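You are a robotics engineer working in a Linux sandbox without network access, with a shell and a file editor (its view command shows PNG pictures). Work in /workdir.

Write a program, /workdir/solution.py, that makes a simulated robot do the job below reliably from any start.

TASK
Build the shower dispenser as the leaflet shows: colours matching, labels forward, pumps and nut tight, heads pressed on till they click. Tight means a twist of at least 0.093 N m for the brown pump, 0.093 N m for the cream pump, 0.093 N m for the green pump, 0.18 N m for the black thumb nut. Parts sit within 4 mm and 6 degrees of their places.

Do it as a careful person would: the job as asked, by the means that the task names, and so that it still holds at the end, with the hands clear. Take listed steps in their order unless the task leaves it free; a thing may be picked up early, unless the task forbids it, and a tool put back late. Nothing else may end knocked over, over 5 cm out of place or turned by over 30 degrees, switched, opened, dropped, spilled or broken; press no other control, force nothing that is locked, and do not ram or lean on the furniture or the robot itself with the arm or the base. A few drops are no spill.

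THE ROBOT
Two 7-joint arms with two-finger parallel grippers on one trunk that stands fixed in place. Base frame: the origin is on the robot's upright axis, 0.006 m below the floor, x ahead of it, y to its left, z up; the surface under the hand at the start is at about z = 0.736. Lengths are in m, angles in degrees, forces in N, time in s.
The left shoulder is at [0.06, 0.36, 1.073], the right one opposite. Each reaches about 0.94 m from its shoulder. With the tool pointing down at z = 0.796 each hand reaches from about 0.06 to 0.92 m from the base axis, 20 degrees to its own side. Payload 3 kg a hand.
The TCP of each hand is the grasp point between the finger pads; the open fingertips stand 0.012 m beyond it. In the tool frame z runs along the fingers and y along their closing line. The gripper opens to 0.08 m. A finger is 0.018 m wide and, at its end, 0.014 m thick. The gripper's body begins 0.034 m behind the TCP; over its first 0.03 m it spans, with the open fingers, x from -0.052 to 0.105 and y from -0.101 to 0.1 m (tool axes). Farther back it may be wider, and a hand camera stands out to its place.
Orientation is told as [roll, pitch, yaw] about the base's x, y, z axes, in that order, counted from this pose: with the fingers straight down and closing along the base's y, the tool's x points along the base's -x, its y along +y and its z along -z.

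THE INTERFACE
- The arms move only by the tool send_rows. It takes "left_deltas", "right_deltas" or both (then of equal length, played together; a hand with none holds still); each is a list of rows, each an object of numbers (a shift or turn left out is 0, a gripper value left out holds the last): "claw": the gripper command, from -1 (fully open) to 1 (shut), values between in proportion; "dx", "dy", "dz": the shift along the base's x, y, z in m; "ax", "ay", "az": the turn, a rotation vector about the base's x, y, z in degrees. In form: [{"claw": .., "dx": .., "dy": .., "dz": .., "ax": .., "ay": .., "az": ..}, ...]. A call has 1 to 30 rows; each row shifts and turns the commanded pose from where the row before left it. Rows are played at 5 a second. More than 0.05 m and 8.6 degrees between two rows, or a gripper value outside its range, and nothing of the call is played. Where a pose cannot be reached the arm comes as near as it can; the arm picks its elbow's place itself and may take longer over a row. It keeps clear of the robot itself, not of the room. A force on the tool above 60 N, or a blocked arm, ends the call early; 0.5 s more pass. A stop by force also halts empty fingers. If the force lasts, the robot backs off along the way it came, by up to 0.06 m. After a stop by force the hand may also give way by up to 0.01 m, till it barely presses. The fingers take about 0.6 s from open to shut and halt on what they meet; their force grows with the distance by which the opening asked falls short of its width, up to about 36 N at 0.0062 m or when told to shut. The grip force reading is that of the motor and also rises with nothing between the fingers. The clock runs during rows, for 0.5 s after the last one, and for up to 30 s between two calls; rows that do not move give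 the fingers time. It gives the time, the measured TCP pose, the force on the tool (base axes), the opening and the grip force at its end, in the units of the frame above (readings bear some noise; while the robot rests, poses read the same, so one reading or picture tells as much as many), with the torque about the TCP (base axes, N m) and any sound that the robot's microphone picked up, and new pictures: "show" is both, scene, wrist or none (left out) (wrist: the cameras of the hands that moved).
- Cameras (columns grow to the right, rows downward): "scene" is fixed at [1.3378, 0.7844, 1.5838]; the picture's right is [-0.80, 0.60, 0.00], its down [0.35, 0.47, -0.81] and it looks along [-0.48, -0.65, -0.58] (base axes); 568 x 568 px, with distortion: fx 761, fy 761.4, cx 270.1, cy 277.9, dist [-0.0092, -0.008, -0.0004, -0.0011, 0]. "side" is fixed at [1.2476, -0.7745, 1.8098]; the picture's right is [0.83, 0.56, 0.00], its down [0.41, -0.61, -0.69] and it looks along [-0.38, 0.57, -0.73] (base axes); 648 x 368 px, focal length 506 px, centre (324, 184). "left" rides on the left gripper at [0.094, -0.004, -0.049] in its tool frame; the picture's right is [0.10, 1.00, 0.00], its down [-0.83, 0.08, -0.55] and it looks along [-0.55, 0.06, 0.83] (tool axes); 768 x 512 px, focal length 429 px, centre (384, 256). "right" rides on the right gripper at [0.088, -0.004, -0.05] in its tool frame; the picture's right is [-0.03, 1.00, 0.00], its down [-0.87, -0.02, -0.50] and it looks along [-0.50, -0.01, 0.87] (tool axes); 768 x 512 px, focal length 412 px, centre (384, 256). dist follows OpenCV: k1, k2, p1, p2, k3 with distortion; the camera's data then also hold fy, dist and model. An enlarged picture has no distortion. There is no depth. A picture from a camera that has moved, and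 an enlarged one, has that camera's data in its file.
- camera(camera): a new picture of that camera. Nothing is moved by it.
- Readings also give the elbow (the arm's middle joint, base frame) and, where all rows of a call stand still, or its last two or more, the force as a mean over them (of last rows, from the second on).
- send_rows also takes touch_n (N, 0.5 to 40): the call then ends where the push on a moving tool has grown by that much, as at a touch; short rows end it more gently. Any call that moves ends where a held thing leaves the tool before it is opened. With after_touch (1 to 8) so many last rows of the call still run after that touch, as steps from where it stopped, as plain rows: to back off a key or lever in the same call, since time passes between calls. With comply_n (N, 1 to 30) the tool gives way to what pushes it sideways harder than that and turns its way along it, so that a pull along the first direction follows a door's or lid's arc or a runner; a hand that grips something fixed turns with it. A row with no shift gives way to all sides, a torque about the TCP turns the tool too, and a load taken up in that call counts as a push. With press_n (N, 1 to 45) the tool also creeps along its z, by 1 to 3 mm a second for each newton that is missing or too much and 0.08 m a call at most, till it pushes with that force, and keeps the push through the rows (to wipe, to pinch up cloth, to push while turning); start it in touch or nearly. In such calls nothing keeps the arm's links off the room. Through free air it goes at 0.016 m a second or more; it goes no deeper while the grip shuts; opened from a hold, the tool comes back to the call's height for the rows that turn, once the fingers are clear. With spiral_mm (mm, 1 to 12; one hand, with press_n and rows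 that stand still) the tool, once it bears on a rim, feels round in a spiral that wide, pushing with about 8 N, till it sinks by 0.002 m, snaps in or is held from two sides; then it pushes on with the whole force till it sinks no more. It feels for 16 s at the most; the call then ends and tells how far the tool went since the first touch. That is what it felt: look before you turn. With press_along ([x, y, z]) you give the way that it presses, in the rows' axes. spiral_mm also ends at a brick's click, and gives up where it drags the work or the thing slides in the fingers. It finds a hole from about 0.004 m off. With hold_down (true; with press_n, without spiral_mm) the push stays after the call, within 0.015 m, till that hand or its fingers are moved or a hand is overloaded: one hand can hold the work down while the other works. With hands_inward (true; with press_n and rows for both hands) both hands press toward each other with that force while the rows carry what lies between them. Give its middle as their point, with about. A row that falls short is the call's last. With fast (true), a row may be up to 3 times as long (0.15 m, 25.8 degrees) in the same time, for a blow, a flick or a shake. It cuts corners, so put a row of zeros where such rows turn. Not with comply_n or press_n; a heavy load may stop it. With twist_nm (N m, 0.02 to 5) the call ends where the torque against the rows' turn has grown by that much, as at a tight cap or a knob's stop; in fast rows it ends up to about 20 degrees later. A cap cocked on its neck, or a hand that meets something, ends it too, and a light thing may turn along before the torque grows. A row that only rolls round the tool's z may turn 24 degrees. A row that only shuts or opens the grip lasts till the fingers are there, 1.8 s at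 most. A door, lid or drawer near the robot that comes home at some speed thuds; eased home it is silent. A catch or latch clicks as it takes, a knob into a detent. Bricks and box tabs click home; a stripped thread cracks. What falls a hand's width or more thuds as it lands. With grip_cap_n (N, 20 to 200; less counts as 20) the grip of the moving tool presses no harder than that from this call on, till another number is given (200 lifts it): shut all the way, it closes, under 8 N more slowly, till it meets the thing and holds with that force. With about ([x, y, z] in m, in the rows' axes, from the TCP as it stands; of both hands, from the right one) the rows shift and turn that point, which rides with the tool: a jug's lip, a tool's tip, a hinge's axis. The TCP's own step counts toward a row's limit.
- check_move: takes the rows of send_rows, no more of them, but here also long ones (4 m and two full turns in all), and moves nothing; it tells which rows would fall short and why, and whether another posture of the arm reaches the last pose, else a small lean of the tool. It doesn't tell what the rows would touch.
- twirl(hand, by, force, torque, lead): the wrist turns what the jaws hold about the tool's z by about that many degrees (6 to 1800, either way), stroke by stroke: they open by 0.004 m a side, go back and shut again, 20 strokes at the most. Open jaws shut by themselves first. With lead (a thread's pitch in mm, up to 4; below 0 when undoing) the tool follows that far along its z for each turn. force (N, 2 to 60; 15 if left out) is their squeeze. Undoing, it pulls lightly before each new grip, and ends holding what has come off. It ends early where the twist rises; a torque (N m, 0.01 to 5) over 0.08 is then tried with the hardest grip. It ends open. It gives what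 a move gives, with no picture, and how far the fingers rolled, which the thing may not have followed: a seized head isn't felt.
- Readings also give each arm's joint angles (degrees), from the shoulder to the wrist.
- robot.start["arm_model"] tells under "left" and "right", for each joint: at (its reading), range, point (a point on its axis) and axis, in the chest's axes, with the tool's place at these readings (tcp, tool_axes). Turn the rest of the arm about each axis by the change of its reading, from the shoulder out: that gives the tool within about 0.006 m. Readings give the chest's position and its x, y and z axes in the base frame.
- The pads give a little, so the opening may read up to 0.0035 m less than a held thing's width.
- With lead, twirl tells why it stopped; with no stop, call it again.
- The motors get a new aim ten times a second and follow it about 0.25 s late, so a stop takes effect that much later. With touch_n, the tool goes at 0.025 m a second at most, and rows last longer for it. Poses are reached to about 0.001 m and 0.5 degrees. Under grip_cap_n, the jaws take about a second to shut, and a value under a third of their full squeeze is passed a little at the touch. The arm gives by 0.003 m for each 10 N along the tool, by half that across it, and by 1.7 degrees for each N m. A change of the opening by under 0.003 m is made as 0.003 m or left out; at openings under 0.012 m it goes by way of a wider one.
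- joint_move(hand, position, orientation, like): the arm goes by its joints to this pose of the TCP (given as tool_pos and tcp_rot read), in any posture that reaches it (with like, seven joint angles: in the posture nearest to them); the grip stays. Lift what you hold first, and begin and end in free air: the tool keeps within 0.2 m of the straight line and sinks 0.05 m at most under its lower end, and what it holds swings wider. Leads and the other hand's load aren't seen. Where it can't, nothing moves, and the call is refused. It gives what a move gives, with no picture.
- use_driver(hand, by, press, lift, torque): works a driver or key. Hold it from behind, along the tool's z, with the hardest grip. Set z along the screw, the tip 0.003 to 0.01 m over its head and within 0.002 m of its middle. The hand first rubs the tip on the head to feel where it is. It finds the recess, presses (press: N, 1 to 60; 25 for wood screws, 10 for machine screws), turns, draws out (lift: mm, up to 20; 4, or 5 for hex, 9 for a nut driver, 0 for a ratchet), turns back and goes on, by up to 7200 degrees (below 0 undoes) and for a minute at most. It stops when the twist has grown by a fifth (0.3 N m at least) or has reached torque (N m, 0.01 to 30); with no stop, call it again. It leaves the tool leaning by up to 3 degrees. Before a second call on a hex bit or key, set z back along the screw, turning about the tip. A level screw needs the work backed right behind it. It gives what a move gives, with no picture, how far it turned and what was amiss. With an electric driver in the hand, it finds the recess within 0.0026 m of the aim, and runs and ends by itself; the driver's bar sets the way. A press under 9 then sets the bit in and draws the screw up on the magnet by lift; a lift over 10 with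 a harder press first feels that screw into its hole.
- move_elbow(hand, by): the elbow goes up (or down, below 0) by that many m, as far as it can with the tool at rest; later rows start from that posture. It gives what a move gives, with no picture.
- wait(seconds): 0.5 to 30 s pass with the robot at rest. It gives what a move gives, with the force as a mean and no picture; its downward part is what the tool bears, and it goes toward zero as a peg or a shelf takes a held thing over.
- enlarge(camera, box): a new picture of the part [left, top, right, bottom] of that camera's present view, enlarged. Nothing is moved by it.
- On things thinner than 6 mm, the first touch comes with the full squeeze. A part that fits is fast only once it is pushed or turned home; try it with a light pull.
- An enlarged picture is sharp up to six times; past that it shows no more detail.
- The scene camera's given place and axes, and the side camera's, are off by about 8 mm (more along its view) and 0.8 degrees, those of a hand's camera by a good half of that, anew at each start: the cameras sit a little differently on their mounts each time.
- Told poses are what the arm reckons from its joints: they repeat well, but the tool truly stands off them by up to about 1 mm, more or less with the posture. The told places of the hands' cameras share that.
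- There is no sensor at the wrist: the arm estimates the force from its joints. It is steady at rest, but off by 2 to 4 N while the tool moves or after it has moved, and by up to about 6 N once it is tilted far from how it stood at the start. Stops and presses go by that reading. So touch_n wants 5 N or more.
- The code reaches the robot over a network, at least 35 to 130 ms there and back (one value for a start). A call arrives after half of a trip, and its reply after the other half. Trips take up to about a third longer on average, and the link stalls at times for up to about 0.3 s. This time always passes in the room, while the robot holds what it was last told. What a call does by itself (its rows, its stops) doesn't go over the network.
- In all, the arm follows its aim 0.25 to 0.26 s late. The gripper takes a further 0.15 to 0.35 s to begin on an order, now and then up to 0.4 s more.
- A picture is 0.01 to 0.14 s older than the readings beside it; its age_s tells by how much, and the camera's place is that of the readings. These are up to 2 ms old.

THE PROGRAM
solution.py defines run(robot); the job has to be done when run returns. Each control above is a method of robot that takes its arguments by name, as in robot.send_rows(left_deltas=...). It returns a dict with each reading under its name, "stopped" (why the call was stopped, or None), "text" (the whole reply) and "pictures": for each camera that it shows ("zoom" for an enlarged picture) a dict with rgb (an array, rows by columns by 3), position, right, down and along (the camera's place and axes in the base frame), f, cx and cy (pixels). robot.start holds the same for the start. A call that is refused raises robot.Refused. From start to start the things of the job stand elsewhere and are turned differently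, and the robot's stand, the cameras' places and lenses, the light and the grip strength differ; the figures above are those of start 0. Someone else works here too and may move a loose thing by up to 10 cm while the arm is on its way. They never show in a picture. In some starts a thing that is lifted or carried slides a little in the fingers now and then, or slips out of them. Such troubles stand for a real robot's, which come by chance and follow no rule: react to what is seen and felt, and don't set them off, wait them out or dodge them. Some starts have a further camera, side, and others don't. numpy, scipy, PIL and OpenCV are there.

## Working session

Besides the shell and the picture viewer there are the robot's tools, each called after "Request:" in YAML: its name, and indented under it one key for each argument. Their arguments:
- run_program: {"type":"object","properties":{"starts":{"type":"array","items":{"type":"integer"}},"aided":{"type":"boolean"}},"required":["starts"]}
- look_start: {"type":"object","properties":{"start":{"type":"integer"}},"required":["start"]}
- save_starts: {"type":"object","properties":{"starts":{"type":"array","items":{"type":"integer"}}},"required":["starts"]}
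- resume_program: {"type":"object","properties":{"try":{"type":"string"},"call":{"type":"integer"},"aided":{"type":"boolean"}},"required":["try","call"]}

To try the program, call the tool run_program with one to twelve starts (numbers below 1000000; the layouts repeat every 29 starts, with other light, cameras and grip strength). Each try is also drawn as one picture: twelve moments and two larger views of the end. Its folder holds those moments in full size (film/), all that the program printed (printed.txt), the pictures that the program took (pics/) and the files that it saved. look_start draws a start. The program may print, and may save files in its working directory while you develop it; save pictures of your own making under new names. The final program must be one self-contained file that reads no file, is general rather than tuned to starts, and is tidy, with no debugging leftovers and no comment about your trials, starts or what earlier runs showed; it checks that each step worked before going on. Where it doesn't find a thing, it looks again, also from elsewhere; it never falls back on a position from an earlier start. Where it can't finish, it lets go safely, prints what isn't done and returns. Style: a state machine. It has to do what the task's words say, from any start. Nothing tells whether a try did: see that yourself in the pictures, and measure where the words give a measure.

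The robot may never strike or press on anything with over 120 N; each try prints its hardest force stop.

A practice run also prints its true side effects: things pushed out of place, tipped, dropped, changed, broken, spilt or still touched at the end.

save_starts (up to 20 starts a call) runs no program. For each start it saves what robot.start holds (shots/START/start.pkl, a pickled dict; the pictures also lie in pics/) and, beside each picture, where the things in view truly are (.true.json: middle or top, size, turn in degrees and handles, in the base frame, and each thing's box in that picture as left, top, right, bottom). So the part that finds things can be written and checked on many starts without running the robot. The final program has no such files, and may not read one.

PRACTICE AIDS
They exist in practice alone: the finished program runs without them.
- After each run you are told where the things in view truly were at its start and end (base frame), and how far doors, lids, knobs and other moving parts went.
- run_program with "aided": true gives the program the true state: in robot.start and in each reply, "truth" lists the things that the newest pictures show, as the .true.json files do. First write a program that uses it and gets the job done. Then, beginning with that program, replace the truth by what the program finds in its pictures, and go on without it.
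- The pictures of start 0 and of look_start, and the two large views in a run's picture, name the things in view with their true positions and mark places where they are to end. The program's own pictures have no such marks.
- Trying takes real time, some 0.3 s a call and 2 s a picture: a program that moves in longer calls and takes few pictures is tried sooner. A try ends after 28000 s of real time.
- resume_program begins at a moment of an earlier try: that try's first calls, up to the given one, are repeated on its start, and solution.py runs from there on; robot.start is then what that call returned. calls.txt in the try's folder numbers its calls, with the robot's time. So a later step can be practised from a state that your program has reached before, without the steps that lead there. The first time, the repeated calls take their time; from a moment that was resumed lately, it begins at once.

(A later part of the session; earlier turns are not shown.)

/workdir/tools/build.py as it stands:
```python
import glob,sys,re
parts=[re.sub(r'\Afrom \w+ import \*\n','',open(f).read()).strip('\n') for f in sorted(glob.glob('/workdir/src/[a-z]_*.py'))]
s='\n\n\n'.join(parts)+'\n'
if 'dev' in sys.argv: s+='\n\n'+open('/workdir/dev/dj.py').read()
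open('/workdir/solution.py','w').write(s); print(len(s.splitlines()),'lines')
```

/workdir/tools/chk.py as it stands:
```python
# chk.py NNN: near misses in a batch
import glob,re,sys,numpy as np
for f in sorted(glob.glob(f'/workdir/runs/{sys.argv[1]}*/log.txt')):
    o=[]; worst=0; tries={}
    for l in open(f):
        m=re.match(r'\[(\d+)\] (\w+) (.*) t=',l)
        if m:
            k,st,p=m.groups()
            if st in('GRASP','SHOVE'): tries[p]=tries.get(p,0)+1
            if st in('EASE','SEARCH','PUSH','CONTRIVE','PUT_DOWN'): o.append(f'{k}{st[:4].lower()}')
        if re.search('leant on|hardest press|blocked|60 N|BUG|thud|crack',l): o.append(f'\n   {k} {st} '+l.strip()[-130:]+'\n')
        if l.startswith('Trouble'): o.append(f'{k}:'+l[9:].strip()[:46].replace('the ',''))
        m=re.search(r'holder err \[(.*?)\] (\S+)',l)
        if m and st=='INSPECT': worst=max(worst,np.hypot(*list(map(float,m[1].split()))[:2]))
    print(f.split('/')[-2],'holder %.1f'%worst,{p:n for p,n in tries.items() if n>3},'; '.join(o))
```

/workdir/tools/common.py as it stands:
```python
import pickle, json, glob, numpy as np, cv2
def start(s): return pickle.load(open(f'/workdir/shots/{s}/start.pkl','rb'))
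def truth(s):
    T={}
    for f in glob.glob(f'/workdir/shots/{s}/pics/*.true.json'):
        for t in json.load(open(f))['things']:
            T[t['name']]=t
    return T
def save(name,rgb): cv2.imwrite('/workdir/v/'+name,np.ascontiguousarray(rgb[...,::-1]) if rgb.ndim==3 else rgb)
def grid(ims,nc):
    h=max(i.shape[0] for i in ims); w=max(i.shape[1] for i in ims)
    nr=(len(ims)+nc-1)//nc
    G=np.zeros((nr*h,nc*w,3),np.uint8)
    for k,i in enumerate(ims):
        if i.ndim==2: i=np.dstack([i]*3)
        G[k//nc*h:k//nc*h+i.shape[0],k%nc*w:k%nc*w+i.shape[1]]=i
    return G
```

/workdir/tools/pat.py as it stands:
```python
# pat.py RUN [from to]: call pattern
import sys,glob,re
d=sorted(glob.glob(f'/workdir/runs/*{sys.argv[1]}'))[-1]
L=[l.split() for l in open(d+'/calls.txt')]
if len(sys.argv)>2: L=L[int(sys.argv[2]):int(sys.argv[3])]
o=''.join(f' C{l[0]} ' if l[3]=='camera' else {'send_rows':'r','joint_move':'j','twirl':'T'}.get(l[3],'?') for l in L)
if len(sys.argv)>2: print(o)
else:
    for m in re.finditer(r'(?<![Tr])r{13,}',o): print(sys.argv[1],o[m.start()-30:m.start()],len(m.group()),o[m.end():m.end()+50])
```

Request:
run_program:
  starts: [2004,2005,2008,2009,2010,2011]
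  aided: true

```text
start 2004: the program ran to its end; ended at 644 s after 328 calls; force stops 0; side effects: none; picture: runs/051_start2004/film.png
truly, at the start (base frame, m): brown dispenser bottle middle [0.834, 0.269, 0.781], turned 104.0 degrees; cream dispenser bottle middle [0.815, 0.073, 0.781], turned -78.0 degrees; green dispenser bottle middle [0.826, 0.169, 0.781], turned 68.0 degrees; lock plate middle [0.556, 0.025, 0.74], turned -178.0 degrees; brown pump middle [0.77, -0.308, 0.748], turned 17.0 degrees; cream pump middle [0.675, -0.227, 0.748], turned -54.0 degrees; green pump middle [0.77, -0.372, 0.748], turned -19.0 degrees; black thumb nut middle [0.562, -0.275, 0.74], turned 37.0 degrees; brown pump head middle [0.549, -0.164, 0.742], turned -157.0 degrees; cream pump head middle [0.573, -0.099, 0.742], turned -148.0 degrees; green pump head middle [0.825, -0.058, 0.742], turned 180.0 degrees
truly, at the end (base frame, m): brown dispenser bottle middle [0.714, 0.006, 0.789], turned -97.0 degrees; cream dispenser bottle middle [0.706, -0.059, 0.789], turned -97.0 degrees; green dispenser bottle middle [0.699, -0.124, 0.789], turned -96.0 degrees; lock plate middle [0.556, 0.025, 0.74], turned -178.0 degrees; brown pump middle [0.751, -0.304, 0.746], turned 80.0 degrees; cream pump middle [0.68, -0.225, 0.746], turned 24.0 degrees; green pump middle [0.773, -0.368, 0.746], turned 60.0 degrees; black thumb nut middle [0.562, -0.275, 0.74], turned 37.0 degrees; brown pump head middle [0.549, -0.164, 0.742], turned -157.0 degrees; cream pump head middle [0.573, -0.099, 0.742], turned -148.0 degrees; green pump head middle [0.54, -0.36, 0.742], turned -149.0 degrees
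Not done: steel plate, brown pump, cream pump, green pump, black nut, brown head, cream head, green head
END t=644 real 1047

start 2005: the program ran to its end; ended at 564 s after 292 calls; force stops 0; side effects: none; picture: runs/051_start2005/film.png
truly, at the start (base frame, m): brown dispenser bottle middle [0.644, -0.241, 0.774], turned 144.0 degrees; cream dispenser bottle middle [0.831, -0.355, 0.78], turned 42.0 degrees; green dispenser bottle middle [0.768, -0.124, 0.785], turned 94.0 degrees; lock plate middle [0.895, -0.214, 0.745], turned -79.0 degrees; brown pump middle [0.78, 0.222, 0.751], turned 39.0 degrees; cream pump middle [0.57, 0.205, 0.742], turned -159.0 degrees; green pump middle [0.846, 0.179, 0.751], turned -140.0 degrees; black thumb nut middle [0.816, 0.346, 0.745], turned -164.0 degrees; brown pump head middle [0.567, 0.282, 0.739], turned -77.0 degrees; cream pump head middle [0.841, 0.074, 0.747], turned -3.0 degrees; green pump head middle [0.647, -0.1, 0.739], turned -160.0 degrees; shower dispenser leaflet middle [0.499, -0.019, 0.863], turned 101.0 degrees; dispenser holder middle [0.753, 0.03, 0.799], turned 101.0 degrees; dispenser work board middle [0.784, 0.036, 0.769], turned 101.0 degrees; blue pyjama top middle [0.819, -0.526, 0.764], its own corners (two of the hem, then the upper outer ends) [[0.8, -0.449, 0.733], [0.822, -0.518, 0.733], [0.732, -0.593, 0.733], [0.885, -0.457, 0.733]], the middle of its top edge [0.812, -0.613, 0.737], 21% lying open
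truly, at the end (base frame, m): brown dispenser bottle middle [0.776, -0.031, 0.792], turned 101.0 degrees; cream dispenser bottle middle [0.766, 0.031, 0.792], turned 101.0 degrees; green dispenser bottle middle [0.753, 0.096, 0.792], turned 101.0 degrees; lock plate middle [0.867, -0.217, 0.745], turned -80.0 degrees; brown pump middle [0.78, 0.222, 0.751], turned 39.0 degrees; cream pump middle [0.57, 0.205, 0.742], turned -159.0 degrees; green pump middle [0.846, 0.179, 0.751], turned -140.0 degrees; black thumb nut middle [0.816, 0.346, 0.745], turned -164.0 degrees; brown pump head middle [0.567, 0.282, 0.739], turned -77.0 degrees; cream pump head middle [0.748, 0.354, 0.747], turned -61.0 degrees; green pump head middle [0.647, -0.102, 0.74], turned -162.0 degrees
Not done: steel plate, brown pump, cream pump, green pump, black nut, brown head, cream head, green head
END t=564 real 882

start 2008: the program ran to its end; ended at 649 s after 350 calls; force stops 0; side effects: none; picture: runs/051_start2008/film.png
truly, at the start (base frame, m): brown dispenser bottle middle [0.608, -0.099, 0.775], turned -77.0 degrees; cream dispenser bottle middle [0.718, -0.485, 0.767], turned 111.0 degrees; green dispenser bottle middle [0.719, -0.326, 0.775], turned 97.0 degrees; lock plate middle [0.881, -0.173, 0.737], turned 72.0 degrees; brown pump middle [0.53, 0.178, 0.734], turned -130.0 degrees; cream pump middle [0.7, -0.223, 0.743], turned -93.0 degrees; green pump middle [0.64, 0.208, 0.743], turned -72.0 degrees; black thumb nut middle [0.826, 0.135, 0.737], turned -83.0 degrees; brown pump head middle [0.724, 0.214, 0.739], turned 178.0 degrees; cream pump head middle [0.823, 0.023, 0.739], turned -63.0 degrees; green pump head middle [0.673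, 0.086, 0.739], turned -166.0 degrees; shower dispenser leaflet middle [0.471, -0.159, 0.849], turned 101.0 degrees; dispenser holder middle [0.71, -0.079, 0.789], turned 101.0 degrees; dispenser work board middle [0.739, -0.074, 0.76], turned 101.0 degrees
truly, at the end (base frame, m): brown dispenser bottle middle [0.732, -0.138, 0.782], turned 101.0 degrees; cream dispenser bottle middle [0.721, -0.077, 0.782], turned 101.0 degrees; green dispenser bottle middle [0.709, -0.017, 0.782], turned 101.0 degrees; lock plate middle [0.878, -0.145, 0.737], turned 37.0 degrees; brown pump middle [0.53, 0.178, 0.734], turned -130.0 degrees; cream pump middle [0.7, -0.223, 0.743], turned -94.0 degrees; green pump middle [0.64, 0.208, 0.743], turned -72.0 degrees; black thumb nut middle [0.827, 0.135, 0.737], turned -83.0 degrees; brown pump head middle [0.724, 0.214, 0.739], turned 178.0 degrees; cream pump head middle [0.784, -0.275, 0.739], turned -180.0 degrees; green pump head middle [0.793, -0.379, 0.739], turned -2.0 degrees
Not done: steel plate, brown pump, cream pump, green pump, black nut, brown head, cream head, green head
END t=648 real 1032

start 2009: the program ran to its end; ended at 589 s after 318 calls; force stops 0; side effects: none; picture: runs/051_start2009/film.png
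truly, at the start (base frame, m): brown dispenser bottle middle [0.767, 0.29, 0.779], turned 114.0 degrees; cream dispenser bottle middle [0.788, -0.044, 0.779], turned 45.0 degrees; green dispenser bottle middle [0.725, 0.208, 0.779], turned 55.0 degrees; lock plate middle [0.6, 0.263, 0.739], turned 91.0 degrees; brown pump middle [0.568, -0.064, 0.746], turned -69.0 degrees; cream pump middle [0.622, -0.189, 0.746], turned 59.0 degrees; green pump middle [0.595, -0.325, 0.746], turned -24.0 degrees; black thumb nut middle [0.533, -0.219, 0.739], turned -1.0 degrees; brown pump head middle [0.785, -0.123, 0.74], turned 95.0 degrees; cream pump head middle [0.656, -0.3, 0.74], turned 105.0 degrees; green pump head middle [0.76, -0.321, 0.74], turned 124.0 degrees; dispenser holder middle [0.685, -0.036, 0.794], turned -94.0 degrees; dispenser work board middle [0.653, -0.033, 0.763], turned -94.0 degrees; blue pyjama top middle [0.764, 0.518, 0.757], its own corners (two of the hem, then the upper outer ends) [[0.763, 0.439, 0.727], [0.76, 0.511, 0.727], [0.866, 0.56, 0.727], [0.684, 0.469, 0.727]], the middle of its top edge [0.793, 0.6, 0.731], 21% lying open; pyjama basket middle [0.773, 0.514, 0.763], turned -4.0 degrees
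truly, at the end (base frame, m): brown dispenser bottle middle [0.677, 0.031, 0.787], turned -94.0 degrees; cream dispenser bottle middle [0.673, -0.034, 0.787], turned -94.0 degrees; green dispenser bottle middle [0.668, -0.1, 0.787], turned -94.0 degrees; lock plate middle [0.6, 0.263, 0.739], turned 91.0 degrees; brown pump middle [0.563, -0.062, 0.745], turned 152.0 degrees; cream pump middle [0.617, -0.19, 0.745], turned -169.0 degrees; green pump middle [0.591, -0.328, 0.745], turned -145.0 degrees; black thumb nut middle [0.533, -0.219, 0.739], turned -1.0 degrees; brown pump head middle [0.552, 0.06, 0.74], turned 61.0 degrees; cream pump head middle [0.656, -0.3, 0.74], turned 105.0 degrees; green pump head middle [0.76, -0.321, 0.74], turned 124.0 degrees
Not done: steel plate, brown pump, cream pump, green pump, black nut, brown head, cream head, green head
END t=588 real 939

start 2010: the program ran to its end; ended at 536 s after 275 calls; force stops 0; side effects: none; picture: runs/051_start2010/film.png
truly, at the start (base frame, m): brown dispenser bottle middle [0.644, -0.394, 0.792], turned 63.0 degrees; cream dispenser bottle middle [0.639, -0.518, 0.792], turned 25.0 degrees; green dispenser bottle middle [0.601, -0.33, 0.792], turned -76.0 degrees; lock plate middle [0.783, -0.483, 0.753], turned -15.0 degrees; brown pump middle [0.748, 0.073, 0.761], turned 159.0 degrees; cream pump middle [0.66, 0.007, 0.761], turned 177.0 degrees; green pump middle [0.629, 0.136, 0.805], turned 87.0 degrees; black thumb nut middle [0.81, 0.084, 0.753], turned -103.0 degrees; brown pump head middle [0.851, -0.119, 0.747], turned -73.0 degrees; cream pump head middle [0.563, 0.146, 0.754], turned 128.0 degrees; green pump head middle [0.732, 0.011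, 0.755], turned -86.0 degrees; shower dispenser leaflet middle [0.427, -0.172, 0.879], turned 91.0 degrees; dispenser holder middle [0.675, -0.169, 0.807], turned 89.0 degrees; dispenser work board middle [0.706, -0.17, 0.776], turned 89.0 degrees
truly, at the end (base frame, m): brown dispenser bottle middle [0.686, -0.233, 0.8], turned 89.0 degrees; cream dispenser bottle middle [0.687, -0.17, 0.8], turned 89.0 degrees; green dispenser bottle middle [0.688, -0.107, 0.8], turned 89.0 degrees; lock plate middle [0.783, -0.483, 0.753], turned -15.0 degrees; brown pump middle [0.744, 0.07, 0.759], turned -146.0 degrees; cream pump middle [0.629, 0.074, 0.805], turned -110.0 degrees; green pump middle [0.629, 0.136, 0.805], turned 87.0 degrees; black thumb nut middle [0.81, 0.084, 0.753], turned -103.0 degrees; brown pump head middle [0.791, -0.338, 0.755], turned -90.0 degrees; cream pump head middle [0.563, 0.146, 0.754], turned 128.0 degrees; green pump head middle [0.732, 0.011, 0.755], turned -86.0 degrees
Not done: steel plate, brown pump, cream pump, green pump, black nut, brown head, cream head, green head
END t=536 real 881

start 2011: the program ran to its end; ended at 594 s after 314 calls; force stops 0; side effects: none; picture: runs/051_start2011/film.png
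truly, at the start (base frame, m): brown dispenser bottle middle [0.561, -0.22, 0.783], turned -92.0 degrees; cream dispenser bottle middle [0.614, -0.454, 0.778], turned 8.0 degrees; green dispenser bottle middle [0.583, -0.338, 0.783], turned 20.0 degrees; lock plate middle [0.813, -0.2, 0.743], turned 114.0 degrees; brown pump middle [0.592, 0.17, 0.749], turned -27.0 degrees; cream pump middle [0.601, 0.024, 0.749], turned -5.0 degrees; green pump middle [0.782, -0.006, 0.749], turned -109.0 degrees; black thumb nut middle [0.795, 0.184, 0.743], turned -71.0 degrees; brown pump head middle [0.732, 0.213, 0.745], turned -141.0 degrees; cream pump head middle [0.855, 0.036, 0.746], turned -92.0 degrees; green pump head middle [0.695, 0.083, 0.745], turned 171.0 degrees; shower dispenser leaflet middle [0.406, 0.02, 0.858], turned 87.0 degrees; dispenser holder middle [0.665, -0.067, 0.798], turned 84.0 degrees; dispenser work board middle [0.696, -0.07, 0.767], turned 84.0 degrees
truly, at the end (base frame, m): brown dispenser bottle middle [0.668, -0.132, 0.791], turned 83.0 degrees; cream dispenser bottle middle [0.674, -0.067, 0.791], turned 84.0 degrees; green dispenser bottle middle [0.682, -0.003, 0.791], turned 84.0 degrees; lock plate middle [0.783, -0.224, 0.743], turned 112.0 degrees; brown pump middle [0.592, 0.17, 0.749], turned -26.0 degrees; cream pump middle [0.643, 0.249, 0.796], turned 73.0 degrees; green pump middle [0.782, -0.006, 0.749], turned -109.0 degrees; black thumb nut middle [0.795, 0.184, 0.743], turned -71.0 degrees; brown pump head middle [0.732, 0.213, 0.745], turned -141.0 degrees; cream pump head middle [0.634, 0.155, 0.817], turned 0.0 degrees; green pump head middle [0.773, -0.403, 0.745], turned 150.0 degrees
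Not done: steel plate, brown pump, cream pump, green pump, black nut, brown head, cream head, green head
END t=594 real 1027
```

```bash
cd /workdir; rm WRONGLABEL; grep -c FOOLED runs/051*/log.txt; python tools/chk.py 051; for r in 2000 2001 2002 2004 2006; do echo == $r; python tools/pat.py 049_start$r | cut -c1-2600; done
```

```text
runs/051_start2004/log.txt:3
runs/051_start2005/log.txt:2
runs/051_start2008/log.txt:3
runs/051_start2009/log.txt:3
runs/051_start2010/log.txt:3
runs/051_start2011/log.txt:2
051_start2004 holder 1.7 {} 
051_start2005 holder 1.2 {} 
051_start2008 holder 1.7 {} 11sear
051_start2009 holder 2.0 {} 
051_start2010 holder 2.3 {} 
051_start2011 holder 2.0 {} 
== 2000
049_start2000 jr C418 rrrr C423 jjjjjj C430  22  C453 jjj C457 rrrrjr C464 rTrrrrrrrrrrrj C479 j C
== 2001
049_start2001  C650 jjjjjj C657 jjjjjj C664  22  C687 jj C690 jjjjj C696 jjjjj C702 rrrrrrrrrrjr C
== 2002
== 2004
== 2006
```

```bash
cd /workdir && ls WRONGLABEL RESUME* SURVEY STOP 2>/dev/null; python tools/build.py dev; df -h /workdir | tail -1
```

```text
2902 lines
/dev/vda        252G   12G   70G  14% /
```

Request:
run_program:
  starts: [2012,2013,2014,2015,2016,2017,2018,2019]
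  aided: true

```text
start 2012: the program ran to its end; ended at 1828 s after 763 calls; force stops 0; side effects: none; picture: runs/052_start2012/film.png
truly, at the start (base frame, m): brown dispenser bottle middle [0.659, -0.3, 0.789], turned 130.0 degrees; cream dispenser bottle middle [0.719, -0.385, 0.789], turned 54.0 degrees; green dispenser bottle middle [0.655, -0.226, 0.789], turned 33.0 degrees; lock plate middle [0.836, -0.317, 0.749], turned 85.0 degrees; brown pump middle [0.862, 0.019, 0.755], turned -121.0 degrees; cream pump middle [0.591, -0.152, 0.748], turned 175.0 degrees; green pump middle [0.67, 0.18, 0.755], turned 147.0 degrees; black thumb nut middle [0.81, 0.205, 0.749], turned 177.0 degrees; brown pump head middle [0.56, 0.073, 0.751], turned -102.0 degrees; cream pump head middle [0.519, 0.196, 0.751], turned -35.0 degrees; green pump head middle [0.648, 0.253, 0.751], turned 57.0 degrees; shower dispenser leaflet middle [0.434, -0.099, 0.859], turned 101.0 degrees; dispenser holder middle [0.686, -0.051, 0.804], turned 101.0 degrees; dispenser work board middle [0.718, -0.045, 0.773], turned 101.0 degrees
truly, at the end (base frame, m): brown dispenser bottle middle [0.71, -0.113, 0.797], turned 99.0 degrees; cream dispenser bottle middle [0.698, -0.049, 0.797], turned 100.0 degrees; green dispenser bottle middle [0.686, 0.016, 0.797], turned 99.0 degrees; lock plate middle [0.679, -0.053, 0.86], turned 101.0 degrees; brown pump middle [0.71, -0.113, 0.822], turned 28.0 degrees; cream pump middle [0.698, -0.049, 0.822], turned 154.0 degrees; green pump middle [0.686, 0.016, 0.822], turned 65.0 degrees; black thumb nut middle [0.649, -0.058, 0.863], turned 72.0 degrees; brown pump head middle [0.724, -0.111, 0.879], turned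 100.0 degrees; cream pump head middle [0.711, -0.046, 0.879], turned 101.0 degrees; green pump head middle [0.7, 0.019, 0.879], turned 102.0 degrees
Trouble: the brown head is not where it was
Trouble: the fingers did not get the brown head
The dispenser is built.
END t=1828 real 3061

start 2013: the program ran to its end; ended at 2504 s after 1133 calls; force stops 0; side effects: none; picture: runs/052_start2013/film.png
truly, at the start (base frame, m): brown dispenser bottle middle [0.611, -0.245, 0.786], turned -169.0 degrees; cream dispenser bottle middle [0.646, -0.37, 0.786], turned 146.0 degrees; green dispenser bottle middle [0.644, -0.186, 0.786], turned -104.0 degrees; lock plate middle [0.802, -0.061, 0.749], turned -76.0 degrees; brown pump middle [0.796, 0.099, 0.754], turned -29.0 degrees; cream pump middle [0.542, -0.038, 0.754], turned -70.0 degrees; green pump middle [0.687, 0.238, 0.754], turned -101.0 degrees; black thumb nut middle [0.83, 0.172, 0.748], turned -154.0 degrees; brown pump head middle [0.713, 0.137, 0.75], turned 172.0 degrees; cream pump head middle [0.591, 0.185, 0.75], turned -22.0 degrees; green pump head middle [0.727, 0.262, 0.75], turned -107.0 degrees; shower dispenser leaflet middle [0.412, -0.01, 0.859], turned 85.0 degrees; dispenser holder middle [0.67, -0.033, 0.8], turned 85.0 degrees; dispenser work board middle [0.7, -0.035, 0.771], turned 85.0 degrees
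truly, at the end (base frame, m): brown dispenser bottle middle [0.676, -0.096, 0.794], turned 84.0 degrees; cream dispenser bottle middle [0.68, -0.035, 0.794], turned 84.0 degrees; green dispenser bottle middle [0.686, 0.027, 0.794], turned 84.0 degrees; lock plate middle [0.663, -0.034, 0.853], turned 85.0 degrees; brown pump middle [0.676, -0.096, 0.817], turned 88.0 degrees; cream pump middle [0.68, -0.035, 0.817], turned -147.0 degrees; green pump middle [0.686, 0.027, 0.817], turned -81.0 degrees; black thumb nut middle [0.634, -0.031, 0.855], turned -8.0 degrees; brown pump head middle [0.689, -0.097, 0.871], turned 85.0 degrees; cream pump head middle [0.693, -0.036, 0.871], turned 85.0 degrees; green pump head middle [0.699, 0.025, 0.871], turned 84.0 degrees
Trouble: the cream pump does not go into its place
Trouble: the fingers did not get the green pump
Trouble: the green pump is not where it was
Trouble: the black nut is not where it was
Trouble: the black nut is not where it was
Trouble: the black nut does not go into its place
The dispenser is built.
END t=2504 real 4145

start 2014: the program ran to its end; ended at 1928 s after 791 calls; force stops 0; side effects: none; picture: runs/052_start2014/film.png
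truly, at the start (base frame, m): brown dispenser bottle middle [0.636, -0.302, 0.793], turned 46.0 degrees; cream dispenser bottle middle [0.496, -0.431, 0.785], turned -159.0 degrees; green dispenser bottle middle [0.71, -0.311, 0.793], turned 23.0 degrees; lock plate middle [0.89, -0.199, 0.753], turned -55.0 degrees; brown pump middle [0.769, 0.157, 0.763], turned -94.0 degrees; cream pump middle [0.557, 0.114, 0.753], turned -6.0 degrees; green pump middle [0.643, 0.221, 0.763], turned 31.0 degrees; black thumb nut middle [0.863, 0.142, 0.755], turned 117.0 degrees; brown pump head middle [0.802, 0.017, 0.757], turned 79.0 degrees; cream pump head middle [0.791, 0.217, 0.757], turned 117.0 degrees; green pump head middle [0.582, -0.086, 0.749], turned 151.0 degrees; shower dispenser leaflet middle [0.429, -0.062, 0.871], turned 83.0 degrees; dispenser holder middle [0.702, -0.088, 0.807], turned 83.0 degrees; dispenser work board middle [0.731, -0.091, 0.778], turned 83.0 degrees; blue pyjama top middle [0.595, -0.637, 0.775], its own corners (two of the hem, then the upper outer ends) [[0.6, -0.558, 0.745], [0.6, -0.631, 0.745], [0.492, -0.674, 0.744], [0.678, -0.592, 0.744]], the middle of its top edge [0.562, -0.718, 0.748], 21% lying open; pyjama basket middle [0.586, -0.633, 0.781], turned 173.0 degrees
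truly, at the end (base frame, m): brown dispenser bottle middle [0.706, -0.149, 0.801], turned 83.0 degrees; cream dispenser bottle middle [0.713, -0.089, 0.8], turned 83.0 degrees; green dispenser bottle middle [0.72, -0.028, 0.8], turned 83.0 degrees; lock plate middle [0.694, -0.087, 0.859], turned 83.0 degrees; brown pump middle [0.706, -0.149, 0.823], turned -116.0 degrees; cream pump middle [0.713, -0.089, 0.823], turned -37.0 degrees; green pump middle [0.72, -0.028, 0.823], turned 10.0 degrees; black thumb nut middle [0.667, -0.084, 0.861], turned -115.0 degrees; brown pump head middle [0.719, -0.151, 0.877], turned 84.0 degrees; cream pump head middle [0.726, -0.091, 0.877], turned 85.0 degrees; green pump head middle [0.733, -0.03, 0.877], turned 82.0 degrees
Trouble: the fingers did not get the cream pump
Trouble: the fingers did not get the cream pump
The dispenser is built.
END t=1928 real 3152

start 2015: the program ran to its end; ended at 12 s after 17 calls; force stops 0; side effects: none; picture: runs/052_start2015/film.png
truly, at the start (base frame, m): brown dispenser bottle middle [0.619, -0.179, 0.778], turned -100.0 degrees; cream dispenser bottle middle [0.564, -0.349, 0.778], turned -104.0 degrees; green dispenser bottle middle [0.581, -0.243, 0.778], turned 163.0 degrees; lock plate middle [0.878, -0.053, 0.737], turned -62.0 degrees; brown pump middle [0.658, 0.246, 0.791], turned -121.0 degrees; cream pump middle [0.732, 0.171, 0.746], turned 97.0 degrees; green pump middle [0.547, 0.249, 0.735], turned 33.0 degrees; black thumb nut middle [0.858, 0.296, 0.738], turned 139.0 degrees; brown pump head middle [0.857, 0.094, 0.74], turned 70.0 degrees; cream pump head middle [0.733, 0.295, 0.74], turned -57.0 degrees; green pump head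 middle [0.614, 0.199, 0.74], turned 7.0 degrees; shower dispenser leaflet middle [0.433, -0.029, 0.849], turned 83.0 degrees; dispenser holder middle [0.69, -0.008, 0.793], turned 85.0 degrees; dispenser work board middle [0.722, -0.01, 0.762], turned 85.0 degrees
truly, at the end (base frame, m): brown dispenser bottle middle [0.619, -0.179, 0.778], turned -100.0 degrees; cream dispenser bottle middle [0.564, -0.349, 0.778], turned -104.0 degrees; green dispenser bottle middle [0.581, -0.243, 0.778], turned 163.0 degrees; lock plate middle [0.878, -0.053, 0.737], turned -62.0 degrees; brown pump middle [0.658, 0.246, 0.791], turned -121.0 degrees; cream pump middle [0.732, 0.171, 0.746], turned 97.0 degrees; green pump middle [0.547, 0.249, 0.735], turned 33.0 degrees; black thumb nut middle [0.858, 0.296, 0.738], turned 139.0 degrees; brown pump head middle [0.857, 0.094, 0.74], turned 70.0 degrees; cream pump head middle [0.733, 0.295, 0.74], turned -57.0 degrees; green pump head middle [0.614, 0.199, 0.74], turned 7.0 degrees
Trouble: the holder and its board were not found
Trouble: the holder and its board were not found
Trouble: the holder and its board were not found
Nothing is done: the holder was not found.
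END t=12 real 19

start 2016: the program ran to its end; ended at 1668 s after 769 calls; force stops 0; side effects: none; picture: runs/052_start2016/film.png
truly, at the start (base frame, m): brown dispenser bottle middle [0.479, -0.346, 0.749], turned -1.0 degrees; cream dispenser bottle middle [0.622, -0.45, 0.769], turned 3.0 degrees; green dispenser bottle middle [0.557, -0.138, 0.781], turned -102.0 degrees; lock plate middle [0.828, -0.222, 0.743], turned 157.0 degrees; brown pump middle [0.621, 0.181, 0.748], turned -63.0 degrees; cream pump middle [0.483, 0.136, 0.74], turned -37.0 degrees; green pump middle [0.584, 0.235, 0.793], turned -85.0 degrees; black thumb nut middle [0.793, 0.176, 0.742], turned 151.0 degrees; brown pump head middle [0.792, 0.085, 0.744], turned 130.0 degrees; cream pump head middle [0.756, -0.035, 0.744], turned -41.0 degrees; green pump head middle [0.659, 0.093, 0.744], turned 151.0 degrees; shower dispenser leaflet middle [0.37, 0.004, 0.854], turned 94.0 degrees; dispenser holder middle [0.649, -0.064, 0.795], turned 93.0 degrees; dispenser work board middle [0.679, -0.062, 0.765], turned 93.0 degrees
truly, at the end (base frame, m): brown dispenser bottle middle [0.663, -0.125, 0.789], turned 93.0 degrees; cream dispenser bottle middle [0.66, -0.063, 0.789], turned 90.0 degrees; green dispenser bottle middle [0.657, -0.001, 0.789], turned 91.0 degrees; lock plate middle [0.641, -0.064, 0.849], turned 94.0 degrees; brown pump middle [0.663, -0.125, 0.812], turned -81.0 degrees; cream pump middle [0.66, -0.063, 0.812], turned 82.0 degrees; green pump middle [0.657, -0.001, 0.812], turned -24.0 degrees; black thumb nut middle [0.612, -0.065, 0.851], turned -160.0 degrees; brown pump head middle [0.677, -0.124, 0.867], turned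 93.0 degrees; cream pump head middle [0.673, -0.062, 0.867], turned 92.0 degrees; green pump head middle [0.67, 0.0, 0.867], turned 94.0 degrees
Trouble: the green pump does not go into its place
Trouble: the cream pump slipped out of the fingers
The dispenser is built.
END t=1668 real 2773

start 2017: the program ran to its end; ended at 1719 s after 787 calls; force stops 0; side effects: none; picture: runs/052_start2017/film.png
truly, at the start (base frame, m): brown dispenser bottle middle [0.537, -0.484, 0.786], turned -93.0 degrees; cream dispenser bottle middle [0.398, -0.45, 0.777], turned 59.0 degrees; green dispenser bottle middle [0.505, -0.418, 0.786], turned -91.0 degrees; lock plate middle [0.678, -0.446, 0.748], turned 77.0 degrees; brown pump middle [0.82, -0.166, 0.747], turned 25.0 degrees; cream pump middle [0.556, -0.128, 0.754], turned 18.0 degrees; green pump middle [0.568, 0.105, 0.746], turned 140.0 degrees; black thumb nut middle [0.874, -0.079, 0.74], turned 139.0 degrees; brown pump head middle [0.554, 0.014, 0.743], turned -27.0 degrees; cream pump head middle [0.661, -0.081, 0.75], turned 120.0 degrees; green pump head middle [0.679, 0.02, 0.75], turned 147.0 degrees; shower dispenser leaflet middle [0.371, -0.174, 0.861], turned 80.0 degrees; dispenser holder middle [0.63, -0.232, 0.8], turned 79.0 degrees; dispenser work board middle [0.659, -0.238, 0.771], turned 79.0 degrees; blue pyjama top middle [0.479, -0.771, 0.768], its own corners (two of the hem, then the upper outer ends) [[0.49, -0.692, 0.738], [0.483, -0.764, 0.737], [0.372, -0.799, 0.737], [0.565, -0.732, 0.737]], the middle of its top edge [0.439, -0.848, 0.741], 21% lying open; pyjama basket middle [0.47, -0.766, 0.774], turned 169.0 degrees
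truly, at the end (base frame, m): brown dispenser bottle middle [0.629, -0.293, 0.793], turned 78.0 degrees; cream dispenser bottle middle [0.641, -0.234, 0.793], turned 78.0 degrees; green dispenser bottle middle [0.654, -0.174, 0.793], turned 79.0 degrees; lock plate middle [0.624, -0.23, 0.852], turned 79.0 degrees; brown pump middle [0.629, -0.293, 0.816], turned -124.0 degrees; cream pump middle [0.641, -0.234, 0.816], turned -61.0 degrees; green pump middle [0.654, -0.174, 0.816], turned 87.0 degrees; black thumb nut middle [0.596, -0.224, 0.854], turned -55.0 degrees; brown pump head middle [0.642, -0.296, 0.869], turned 79.0 degrees; cream pump head middle [0.654, -0.236, 0.869], turned 78.0 degrees; green pump head middle [0.666, -0.176, 0.869], turned 79.0 degrees
Trouble: the green head slipped out of the fingers
The dispenser is built.
END t=1719 real 2945

start 2018: the program ran to its end; ended at 1807 s after 747 calls; force stops 0; side effects: none; picture: runs/052_start2018/film.png
truly, at the start (base frame, m): brown dispenser bottle middle [0.554, -0.374, 0.789], turned 127.0 degrees; cream dispenser bottle middle [0.392, -0.439, 0.78], turned 22.0 degrees; green dispenser bottle middle [0.798, -0.174, 0.789], turned 109.0 degrees; lock plate middle [0.794, -0.364, 0.75], turned 58.0 degrees; brown pump middle [0.763, 0.104, 0.757], turned 19.0 degrees; cream pump middle [0.634, -0.012, 0.802], turned 34.0 degrees; green pump middle [0.572, 0.041, 0.757], turned 135.0 degrees; black thumb nut middle [0.852, 0.093, 0.75], turned 148.0 degrees; brown pump head middle [0.578, -0.032, 0.752], turned -119.0 degrees; cream pump head middle [0.771, -0.096, 0.752], turned -98.0 degrees; green pump head middle [0.731, 0.024, 0.752], turned -110.0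 degrees; shower dispenser leaflet middle [0.405, -0.151, 0.87], turned 85.0 degrees; dispenser holder middle [0.673, -0.198, 0.804], turned 86.0 degrees; dispenser work board middle [0.704, -0.2, 0.773], turned 86.0 degrees
truly, at the end (base frame, m): brown dispenser bottle middle [0.681, -0.265, 0.797], turned 85.0 degrees; cream dispenser bottle middle [0.686, -0.202, 0.797], turned 86.0 degrees; green dispenser bottle middle [0.69, -0.137, 0.797], turned 86.0 degrees; lock plate middle [0.667, -0.202, 0.858], turned 86.0 degrees; brown pump middle [0.681, -0.265, 0.82], turned 161.0 degrees; cream pump middle [0.686, -0.202, 0.82], turned -61.0 degrees; green pump middle [0.69, -0.137, 0.82], turned 33.0 degrees; black thumb nut middle [0.637, -0.199, 0.86], turned 24.0 degrees; brown pump head middle [0.695, -0.266, 0.876], turned 86.0 degrees; cream pump head middle [0.699, -0.203, 0.876], turned 87.0 degrees; green pump head middle [0.703, -0.138, 0.876], turned 86.0 degrees
Trouble: the fingers did not get the green pump
Trouble: the green head is not where it was
Trouble: the brown head slipped out of the fingers
The dispenser is built.
END t=1807 real 3080

start 2019: the program ran to its end; ended at 1751 s after 789 calls; force stops 0; side effects: none; picture: runs/052_start2019/film.png
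truly, at the start (base frame, m): brown dispenser bottle middle [0.601, -0.202, 0.779], turned 17.0 degrees; cream dispenser bottle middle [0.62, -0.328, 0.779], turned 54.0 degrees; green dispenser bottle middle [0.583, -0.092, 0.779], turned 32.0 degrees; lock plate middle [0.807, -0.244, 0.738], turned -15.0 degrees; brown pump middle [0.881, 0.113, 0.735], turned -37.0 degrees; cream pump middle [0.585, 0.006, 0.746], turned 152.0 degrees; green pump middle [0.644, 0.268, 0.746], turned 173.0 degrees; black thumb nut middle [0.789, 0.328, 0.738], turned -46.0 degrees; brown pump head middle [0.721, 0.325, 0.74], turned 25.0 degrees; cream pump head middle [0.71, 0.218, 0.74], turned 112.0 degrees; green pump head middle [0.791, 0.049, 0.74], turned 26.0 degrees; shower dispenser leaflet middle [0.418, -0.033, 0.85], turned 97.0 degrees; dispenser holder middle [0.68, 0.024, 0.794], turned 94.0 degrees; dispenser work board middle [0.712, 0.027, 0.762], turned 94.0 degrees
truly, at the end (base frame, m): brown dispenser bottle middle [0.697, -0.04, 0.787], turned 94.0 degrees; cream dispenser bottle middle [0.692, 0.024, 0.787], turned 94.0 degrees; green dispenser bottle middle [0.687, 0.09, 0.787], turned 94.0 degrees; lock plate middle [0.672, 0.024, 0.85], turned 94.0 degrees; brown pump middle [0.697, -0.04, 0.811], turned 46.0 degrees; cream pump middle [0.692, 0.024, 0.811], turned 139.0 degrees; green pump middle [0.687, 0.09, 0.811], turned 121.0 degrees; black thumb nut middle [0.641, 0.021, 0.852], turned 78.0 degrees; brown pump head middle [0.711, -0.039, 0.869], turned 94.0 degrees; cream pump head middle [0.706, 0.025, 0.869], turned 94.0 degrees; green pump head middle [0.701, 0.091, 0.869], turned 95.0 degrees
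The dispenser is built.
END t=1751 real 2908
```

```bash
cd /workdir; python tools/chk.py 052; ls runs/052_start2015/pics; grep -n "def find_board" -B40 -A95 src/c_vision.py; python - <<'E'
import cv2,glob,sys
sys.path[:0]=['tools']
from common import grid
ims=[cv2.imread(f) for f in sorted(glob.glob('runs/052_start2015/pics/*.png'))[:6]]
g=grid(ims,3); k=1500/g.shape[1]; cv2.imwrite('v/a.png',cv2.resize(g,None,fx=k,fy=k,interpolation=cv2.INTER_AREA))
E
```

```text
052_start2012 holder 2.3 {} 191:brown head is not where it was; 197cont; 199:fingers did not get brown head; 206cont
052_start2013 holder 6.4 {'green pump': 4} 49:cream pump does not go into its place; 74sear; 77sear; 84cont; 86:fingers did not get green pump; 104:green pump is not where it was; 110sear; 113sear; 117:black nut is not where it was; 133sear; 136sear; 139sear; 142sear; 157sear; 160sear; 164sear; 168:black nut is not where it was; 207sear; 217:black nut does not go into its place; 279:cream head is not where it was
052_start2014 holder 3.2 {'cream pump': 4} 110:fingers did not get cream pump; 118:fingers did not get cream pump
052_start2015 holder 0.0 {} 0:holder and its board were not found; 3:holder and its board were not found; 6:holder and its board were not found
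052_start2016 holder 1.7 {} 71:green pump does not go into its place; 114:cream pump slipped out of fingers; 117sear
052_start2017 holder 3.0 {} 205:green head slipped out of fingers; 208sear
052_start2018 holder 3.1 {} 73:fingers did not get green pump; 154:green head is not where it was; 182:brown head slipped out of fingers; 185sear
052_start2019 holder 6.9 {} 
000_left.json
000_left.png
000_right.json
000_right.png
000_scene.json
000_scene.png
000_side.json
000_side.png
009_scene.json
009_scene.png
010_right.json
010_right.png
011_left.json
011_left.png
012_side.json
012_side.png
015_scene.json
015_scene.png
016_right.json
016_right.png
017_left.json
017_left.png
018_side.json
018_side.png
212-
213-# How far a body may be off its supposed pose, along and about three axes.
214-FREE = (0.01, 0.01, 0.01, 0.3, 0.3, 0.3)
215-LEVEL = (0.01, 0.01, 1e-6, 1e-6, 1e-6, 0.3)
216-NUDGED = (0.003, 0.003, 1e-6, 1e-6, 1e-6, 0.05)
217-SHIFTED = (0.003, 0.003, 0.0003, 1e-6, 1e-6, 1e-6)
218-PINCHED = np.array([0.002, 0.001, 0.002, 0.02, 0.005, 0.05])
219-
220-
221-def fit(body, views, reaches, others=(), freedom=FREE, axes=np.eye(3), stretch=False, riders=()):
222-    """Moves a body, with the riders on it, till its edges lie on those of the views.
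223-
224-    reaches: how far edges are sought (mm), round by round. With stretch the body may also seem larger or
225-    smaller than its shape; gives that factor.
226-    """
227-    first, growth = body.pose, 1.0
228-    both = np.kron(np.eye(2), axes)
229-    prior = np.eye(7) * (400 if stretch else 1e14)
230-    prior[:6, :6] = both @ np.diag(np.array(freedom) ** -2.0) @ both.T
231-    for reach in reaches:
232-        shown = [trace for member in (body, *riders) for trace in traces(member, views, others)]
233-        for _ in range(2):
234-            normal, pull, origin = prior.copy(), prior[:, :6] @ difference(body.pose, first), body.pose[:3, 3]
235-            for trace in shown:
236-                trace.match(reach * MM, growth)
237-                rates = np.c_[trace.rates(origin), (trace.slopes * (trace.points - origin)).sum(1)]
238-                normal += rates.T @ (rates * trace.weights[:, None])
239-                pull += rates.T @ (trace.weights * trace.offsets)
240-            step = np.linalg.solve(normal, pull)
241-            growth += step[6]
242-            body.move(step, riders)
243-    return growth
244-
245-
246-# ---------------------------------------------------------------- the fixture
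247-
248-TABLE_HEIGHT = 0.736
249-SLACK = np.array([0.5 * MM] * 3 + [0.001] * 3)
250-
251-
252:def find_board(views):
253-    """A rough pose of the work board: the large oblong that is greener and darker than the wood round it."""
254-    cell = 0.008
255-    xs, ys = np.arange(0.1, 1.3, cell), np.arange(-1.0, 1.0, cell)
256-    floor = np.stack(np.meshgrid(xs, ys, [TABLE_HEIGHT], indexing="ij"), -1)[:, :, 0]
257-    votes, counts = np.zeros((2,) + floor.shape[:2], np.float32)
258-    for view in views:
259-        pixels = view.project(floor)[0]
260-        seen = view.within(pixels)
261-        colour = np.log(sample(cv2.blur(view.smooth, (5, 5)), pixels) + 4)
262-        green, light = colour[..., 1] - colour[..., 0], colour[..., 0]
263-        if seen.sum() > 500:
264-            wood = seen & (light >= np.percentile(light[seen], 60))
265-            green, light = green - np.median(green[wood]), light - np.median(light[wood])
266-            votes += seen * np.where((green > 0.07) & (light < -0.25) & (light > -1.4), 1, -1)
267-            counts += seen
268-    votes /= np.maximum(counts, 1)
269-    patch = np.stack(np.meshgrid(*[np.arange(-55, 56) * cell] * 2, [0], indexing="ij"), -1)[:, :, 0]
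270-    half = np.array([np.ptp(BOARD_X), np.ptp(BOARD_Y)]) * MM / 2
271-    best = (-np.inf, None)
272-    for yaw in range(0, 180, 2):
273-        outside = (np.abs(patch @ turn(Z, yaw)[:3, :2]) - half).max(-1)
274-        mask = (outside < 0) * 1.0 - ((outside > 0.01) & (outside < 0.06))
275-        score = cv2.filter2D(votes, -1, (mask / np.abs(mask).sum()).astype(np.float32), borderType=cv2.BORDER_CONSTANT)
276-        if score.max() > best[0]:
277-            best = (score.max(), shift(floor.reshape(-1, 3)[score.argmax()]) @ turn(Z, yaw))
278-    return best[1] if best[0] > 0.25 else None
279-
280-
281-def calibrate(fixture, views, tips, reaches, others=()):
282-    """Fits the places of the cameras and, given fingertips to go by, the fixture's pose and size. Gives its growth."""
283-    mounts = list({id(view.mount): view.mount for view in views}.values())
284-    growth = 1.0
285-    for reach in reaches:
286-        shown = traces(fixture, views, others, 900)
287-        slack = SLACK if reach < 4 else SLACK / 100
288-        spreads = np.concatenate([[0.02, 0.02, 0.02, 1e-7, 1e-7, 0.1, 0.05] if tips else [1e-7] * 7]
289-                                 + [[0.004] * 3 + [0.01] * 3] * len(mounts) + [slack] * len(shown))
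290-        for _ in range(2):
291-            normal = np.diag(spreads ** -2.0)
292-            pull = -normal @ np.concatenate([np.zeros(7)] + [difference(np.eye(4), m.pose) for m in mounts]
293-                                            + [trace.view.slack for trace in shown])
294-            for k, trace in enumerate(shown):
295-                trace.match(reach * MM, growth)
296-                camera, origin = trace.view.pose, fixture.pose[:3, 3]
297-                own = -trace.rates(camera[:3, 3])
298-                rates = np.c_[trace.rates(origin), (trace.slopes * (trace.points - origin)).sum(1),
299-                              own @ np.kron(np.eye(2), camera[:3, :3]), own]
300-                at = np.r_[0:7, 7 + 6 * mounts.index(trace.view.mount) + np.arange(6),
301-                           7 + 6 * (len(mounts) + k) + np.arange(6)]
302-                normal[np.ix_(at, at)] += rates.T @ (rates * trace.weights[:, None])
303-                pull[at] += rates.T @ (trace.weights * trace.offsets)
304-            for trace in tips:
305-                camera = trace.match(MM).view.pose
306-                rates = -trace.rates(camera[:3, 3]) @ np.kron(np.eye(2), camera[:3, :3])
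307-                at = 7 + 6 * mounts.index(trace.view.mount) + np.arange(6)
308-                normal[np.ix_(at, at)] += rates.T @ (rates * trace.weights[:, None])
309-                pull[at] += rates.T @ (trace.weights * trace.offsets)
310-            step = np.linalg.solve(normal, pull)
311-            fixture.pose, growth = nudged(fixture.pose, step), growth * (1 + step[6])
312-            steps = step[7:].reshape(-1, 6)
313-            for mount, move in zip(mounts, steps):
314-                mount.pose = mount.pose @ nudged(np.eye(4), move)
315-            for trace, move in zip(shown, steps[len(mounts):]):
316-                trace.view.slack = trace.view.slack + move
317-    return growth
318-
319-
320-def seat_camera(tips):
321-    """Shifts a hand's camera till it sees its own fingertips where they are."""
322-    body, mount = tips[0].body, tips[0].view.mount
323-    mount.pose = np.eye(4)
324-    depths, moves = box([0], [0], np.arange(-18, 19) * MM), box(*[np.arange(-14, 14, 0.5) * MM] * 2, [0])
325-    score = -(norm(depths[:, None] + moves) / 0.04) ** 2 * len(tips)
326-    for trace in tips:
327-        axes = trace.view.pose[:3, :3].T
328-        score += likeness(body.shape, shift(depths @ axes) @ trace.body.pose, moves @ axes, [trace.view], blur=0.6 * MM)
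329-    depth, move = np.unravel_index(score.argmax(), score.shape)
330-    mount.pose = shift(-depths[depth] - moves[move])
331-
332-
333-def find_fixture(rough, views):
334-    """The fixture and the kit's scale, or None. This calibrates the cameras of the views."""
335-    tips = [trace for view in views for trace in view.fingertips()]
336-    for least, scale in itertools.product((0.68, 0.55), (1.0, 1.06, 0.95)):
337-        for view in views:
338-            view.slack = np.zeros(6)
339-        for mount in {trace.view.mount for trace in tips}:
340-            seat_camera([trace for trace in tips if trace.view.mount is mount])
341-        board = Body(board_shape(scale), rough @ shift([0, -np.mean(BOARD_Y) * MM, 0]))
342-        for reaches in ((35, 25, 18), (15, 12, 8, 5)):
343-            scale *= calibrate(board, views, tips, reaches)
344-            board.shape = board_shape(scale)
345-        shape = fixture_shape(scale)
346-        ways = [Body(shape, about(board.middle, turn(Z, yaw)) @ board.pose) for yaw in (0, 180)]
347-        fixture = max(ways, key=lambda body: agreement(body, views, reach=5 * MM))
```

View /workdir/v/a.png

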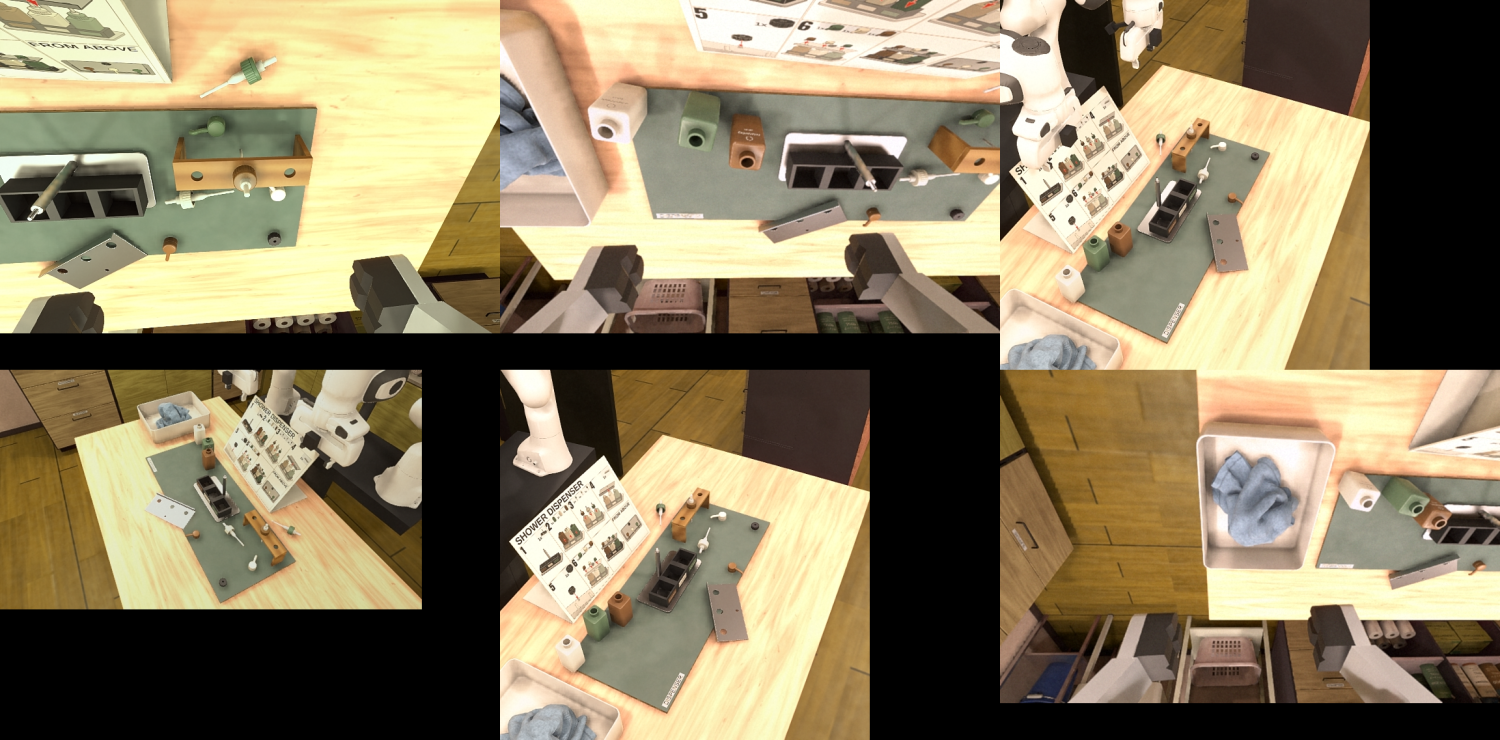

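Request:
save_starts:
  starts: [2015,3000,3001,3002,3003,3004,3005,3006,3007,3008,3009,3010,3011,3012,3013,3014,3015,3016,3017,3018]

```text
shots/2015: start.pkl, pics/000_scene.true.json, pics/000_right.true.json, pics/000_left.true.json, pics/000_side.true.json
shots/3000: start.pkl, pics/000_scene.true.json, pics/000_right.true.json, pics/000_left.true.json, pics/000_side.true.json
shots/3001: start.pkl, pics/000_scene.true.json, pics/000_right.true.json, pics/000_left.true.json, pics/000_side.true.json
shots/3002: start.pkl, pics/000_scene.true.json, pics/000_right.true.json, pics/000_left.true.json, pics/000_side.true.json
shots/3003: start.pkl, pics/000_scene.true.json, pics/000_right.true.json, pics/000_left.true.json, pics/000_side.true.json
shots/3004: start.pkl, pics/000_scene.true.json, pics/000_right.true.json, pics/000_left.true.json, pics/000_side.true.json
shots/3005: start.pkl, pics/000_scene.true.json, pics/000_right.true.json, pics/000_left.true.json, pics/000_side.true.json
shots/3006: start.pkl, pics/000_scene.true.json, pics/000_right.true.json, pics/000_left.true.json, pics/000_side.true.json
shots/3007: start.pkl, pics/000_scene.true.json, pics/000_right.true.json, pics/000_left.true.json, pics/000_side.true.json
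shots/3008: start.pkl, pics/000_scene.true.json, pics/000_right.true.json, pics/000_left.true.json, pics/000_side.true.json
shots/3009: start.pkl, pics/000_scene.true.json, pics/000_right.true.json, pics/000_left.true.json, pics/000_side.true.json
shots/3010: start.pkl, pics/000_scene.true.json, pics/000_right.true.json, pics/000_left.true.json, pics/000_side.true.json
shots/3011: start.pkl, pics/000_scene.true.json, pics/000_right.true.json, pics/000_left.true.json, pics/000_side.true.json
shots/3012: start.pkl, pics/000_scene.true.json, pics/000_right.true.json, pics/000_left.true.json, pics/000_side.true.json
shots/3013: start.pkl, pics/000_scene.true.json, pics/000_right.true.json, pics/000_left.true.json, pics/000_side.true.json
shots/3014: start.pkl, pics/000_scene.true.json, pics/000_right.true.json, pics/000_left.true.json, pics/000_side.true.json
shots/3015: start.pkl, pics/000_scene.true.json, pics/000_right.true.json, pics/000_left.true.json, pics/000_side.true.json
shots/3016: start.pkl, pics/000_scene.true.json, pics/000_right.true.json, pics/000_left.true.json, pics/000_side.true.json
shots/3017: start.pkl, pics/000_scene.true.json, pics/000_right.true.json, pics/000_left.true.json, pics/000_side.true.json
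shots/3018: start.pkl, pics/000_scene.true.json, pics/000_right.true.json, pics/000_left.true.json, pics/000_side.true.json
```

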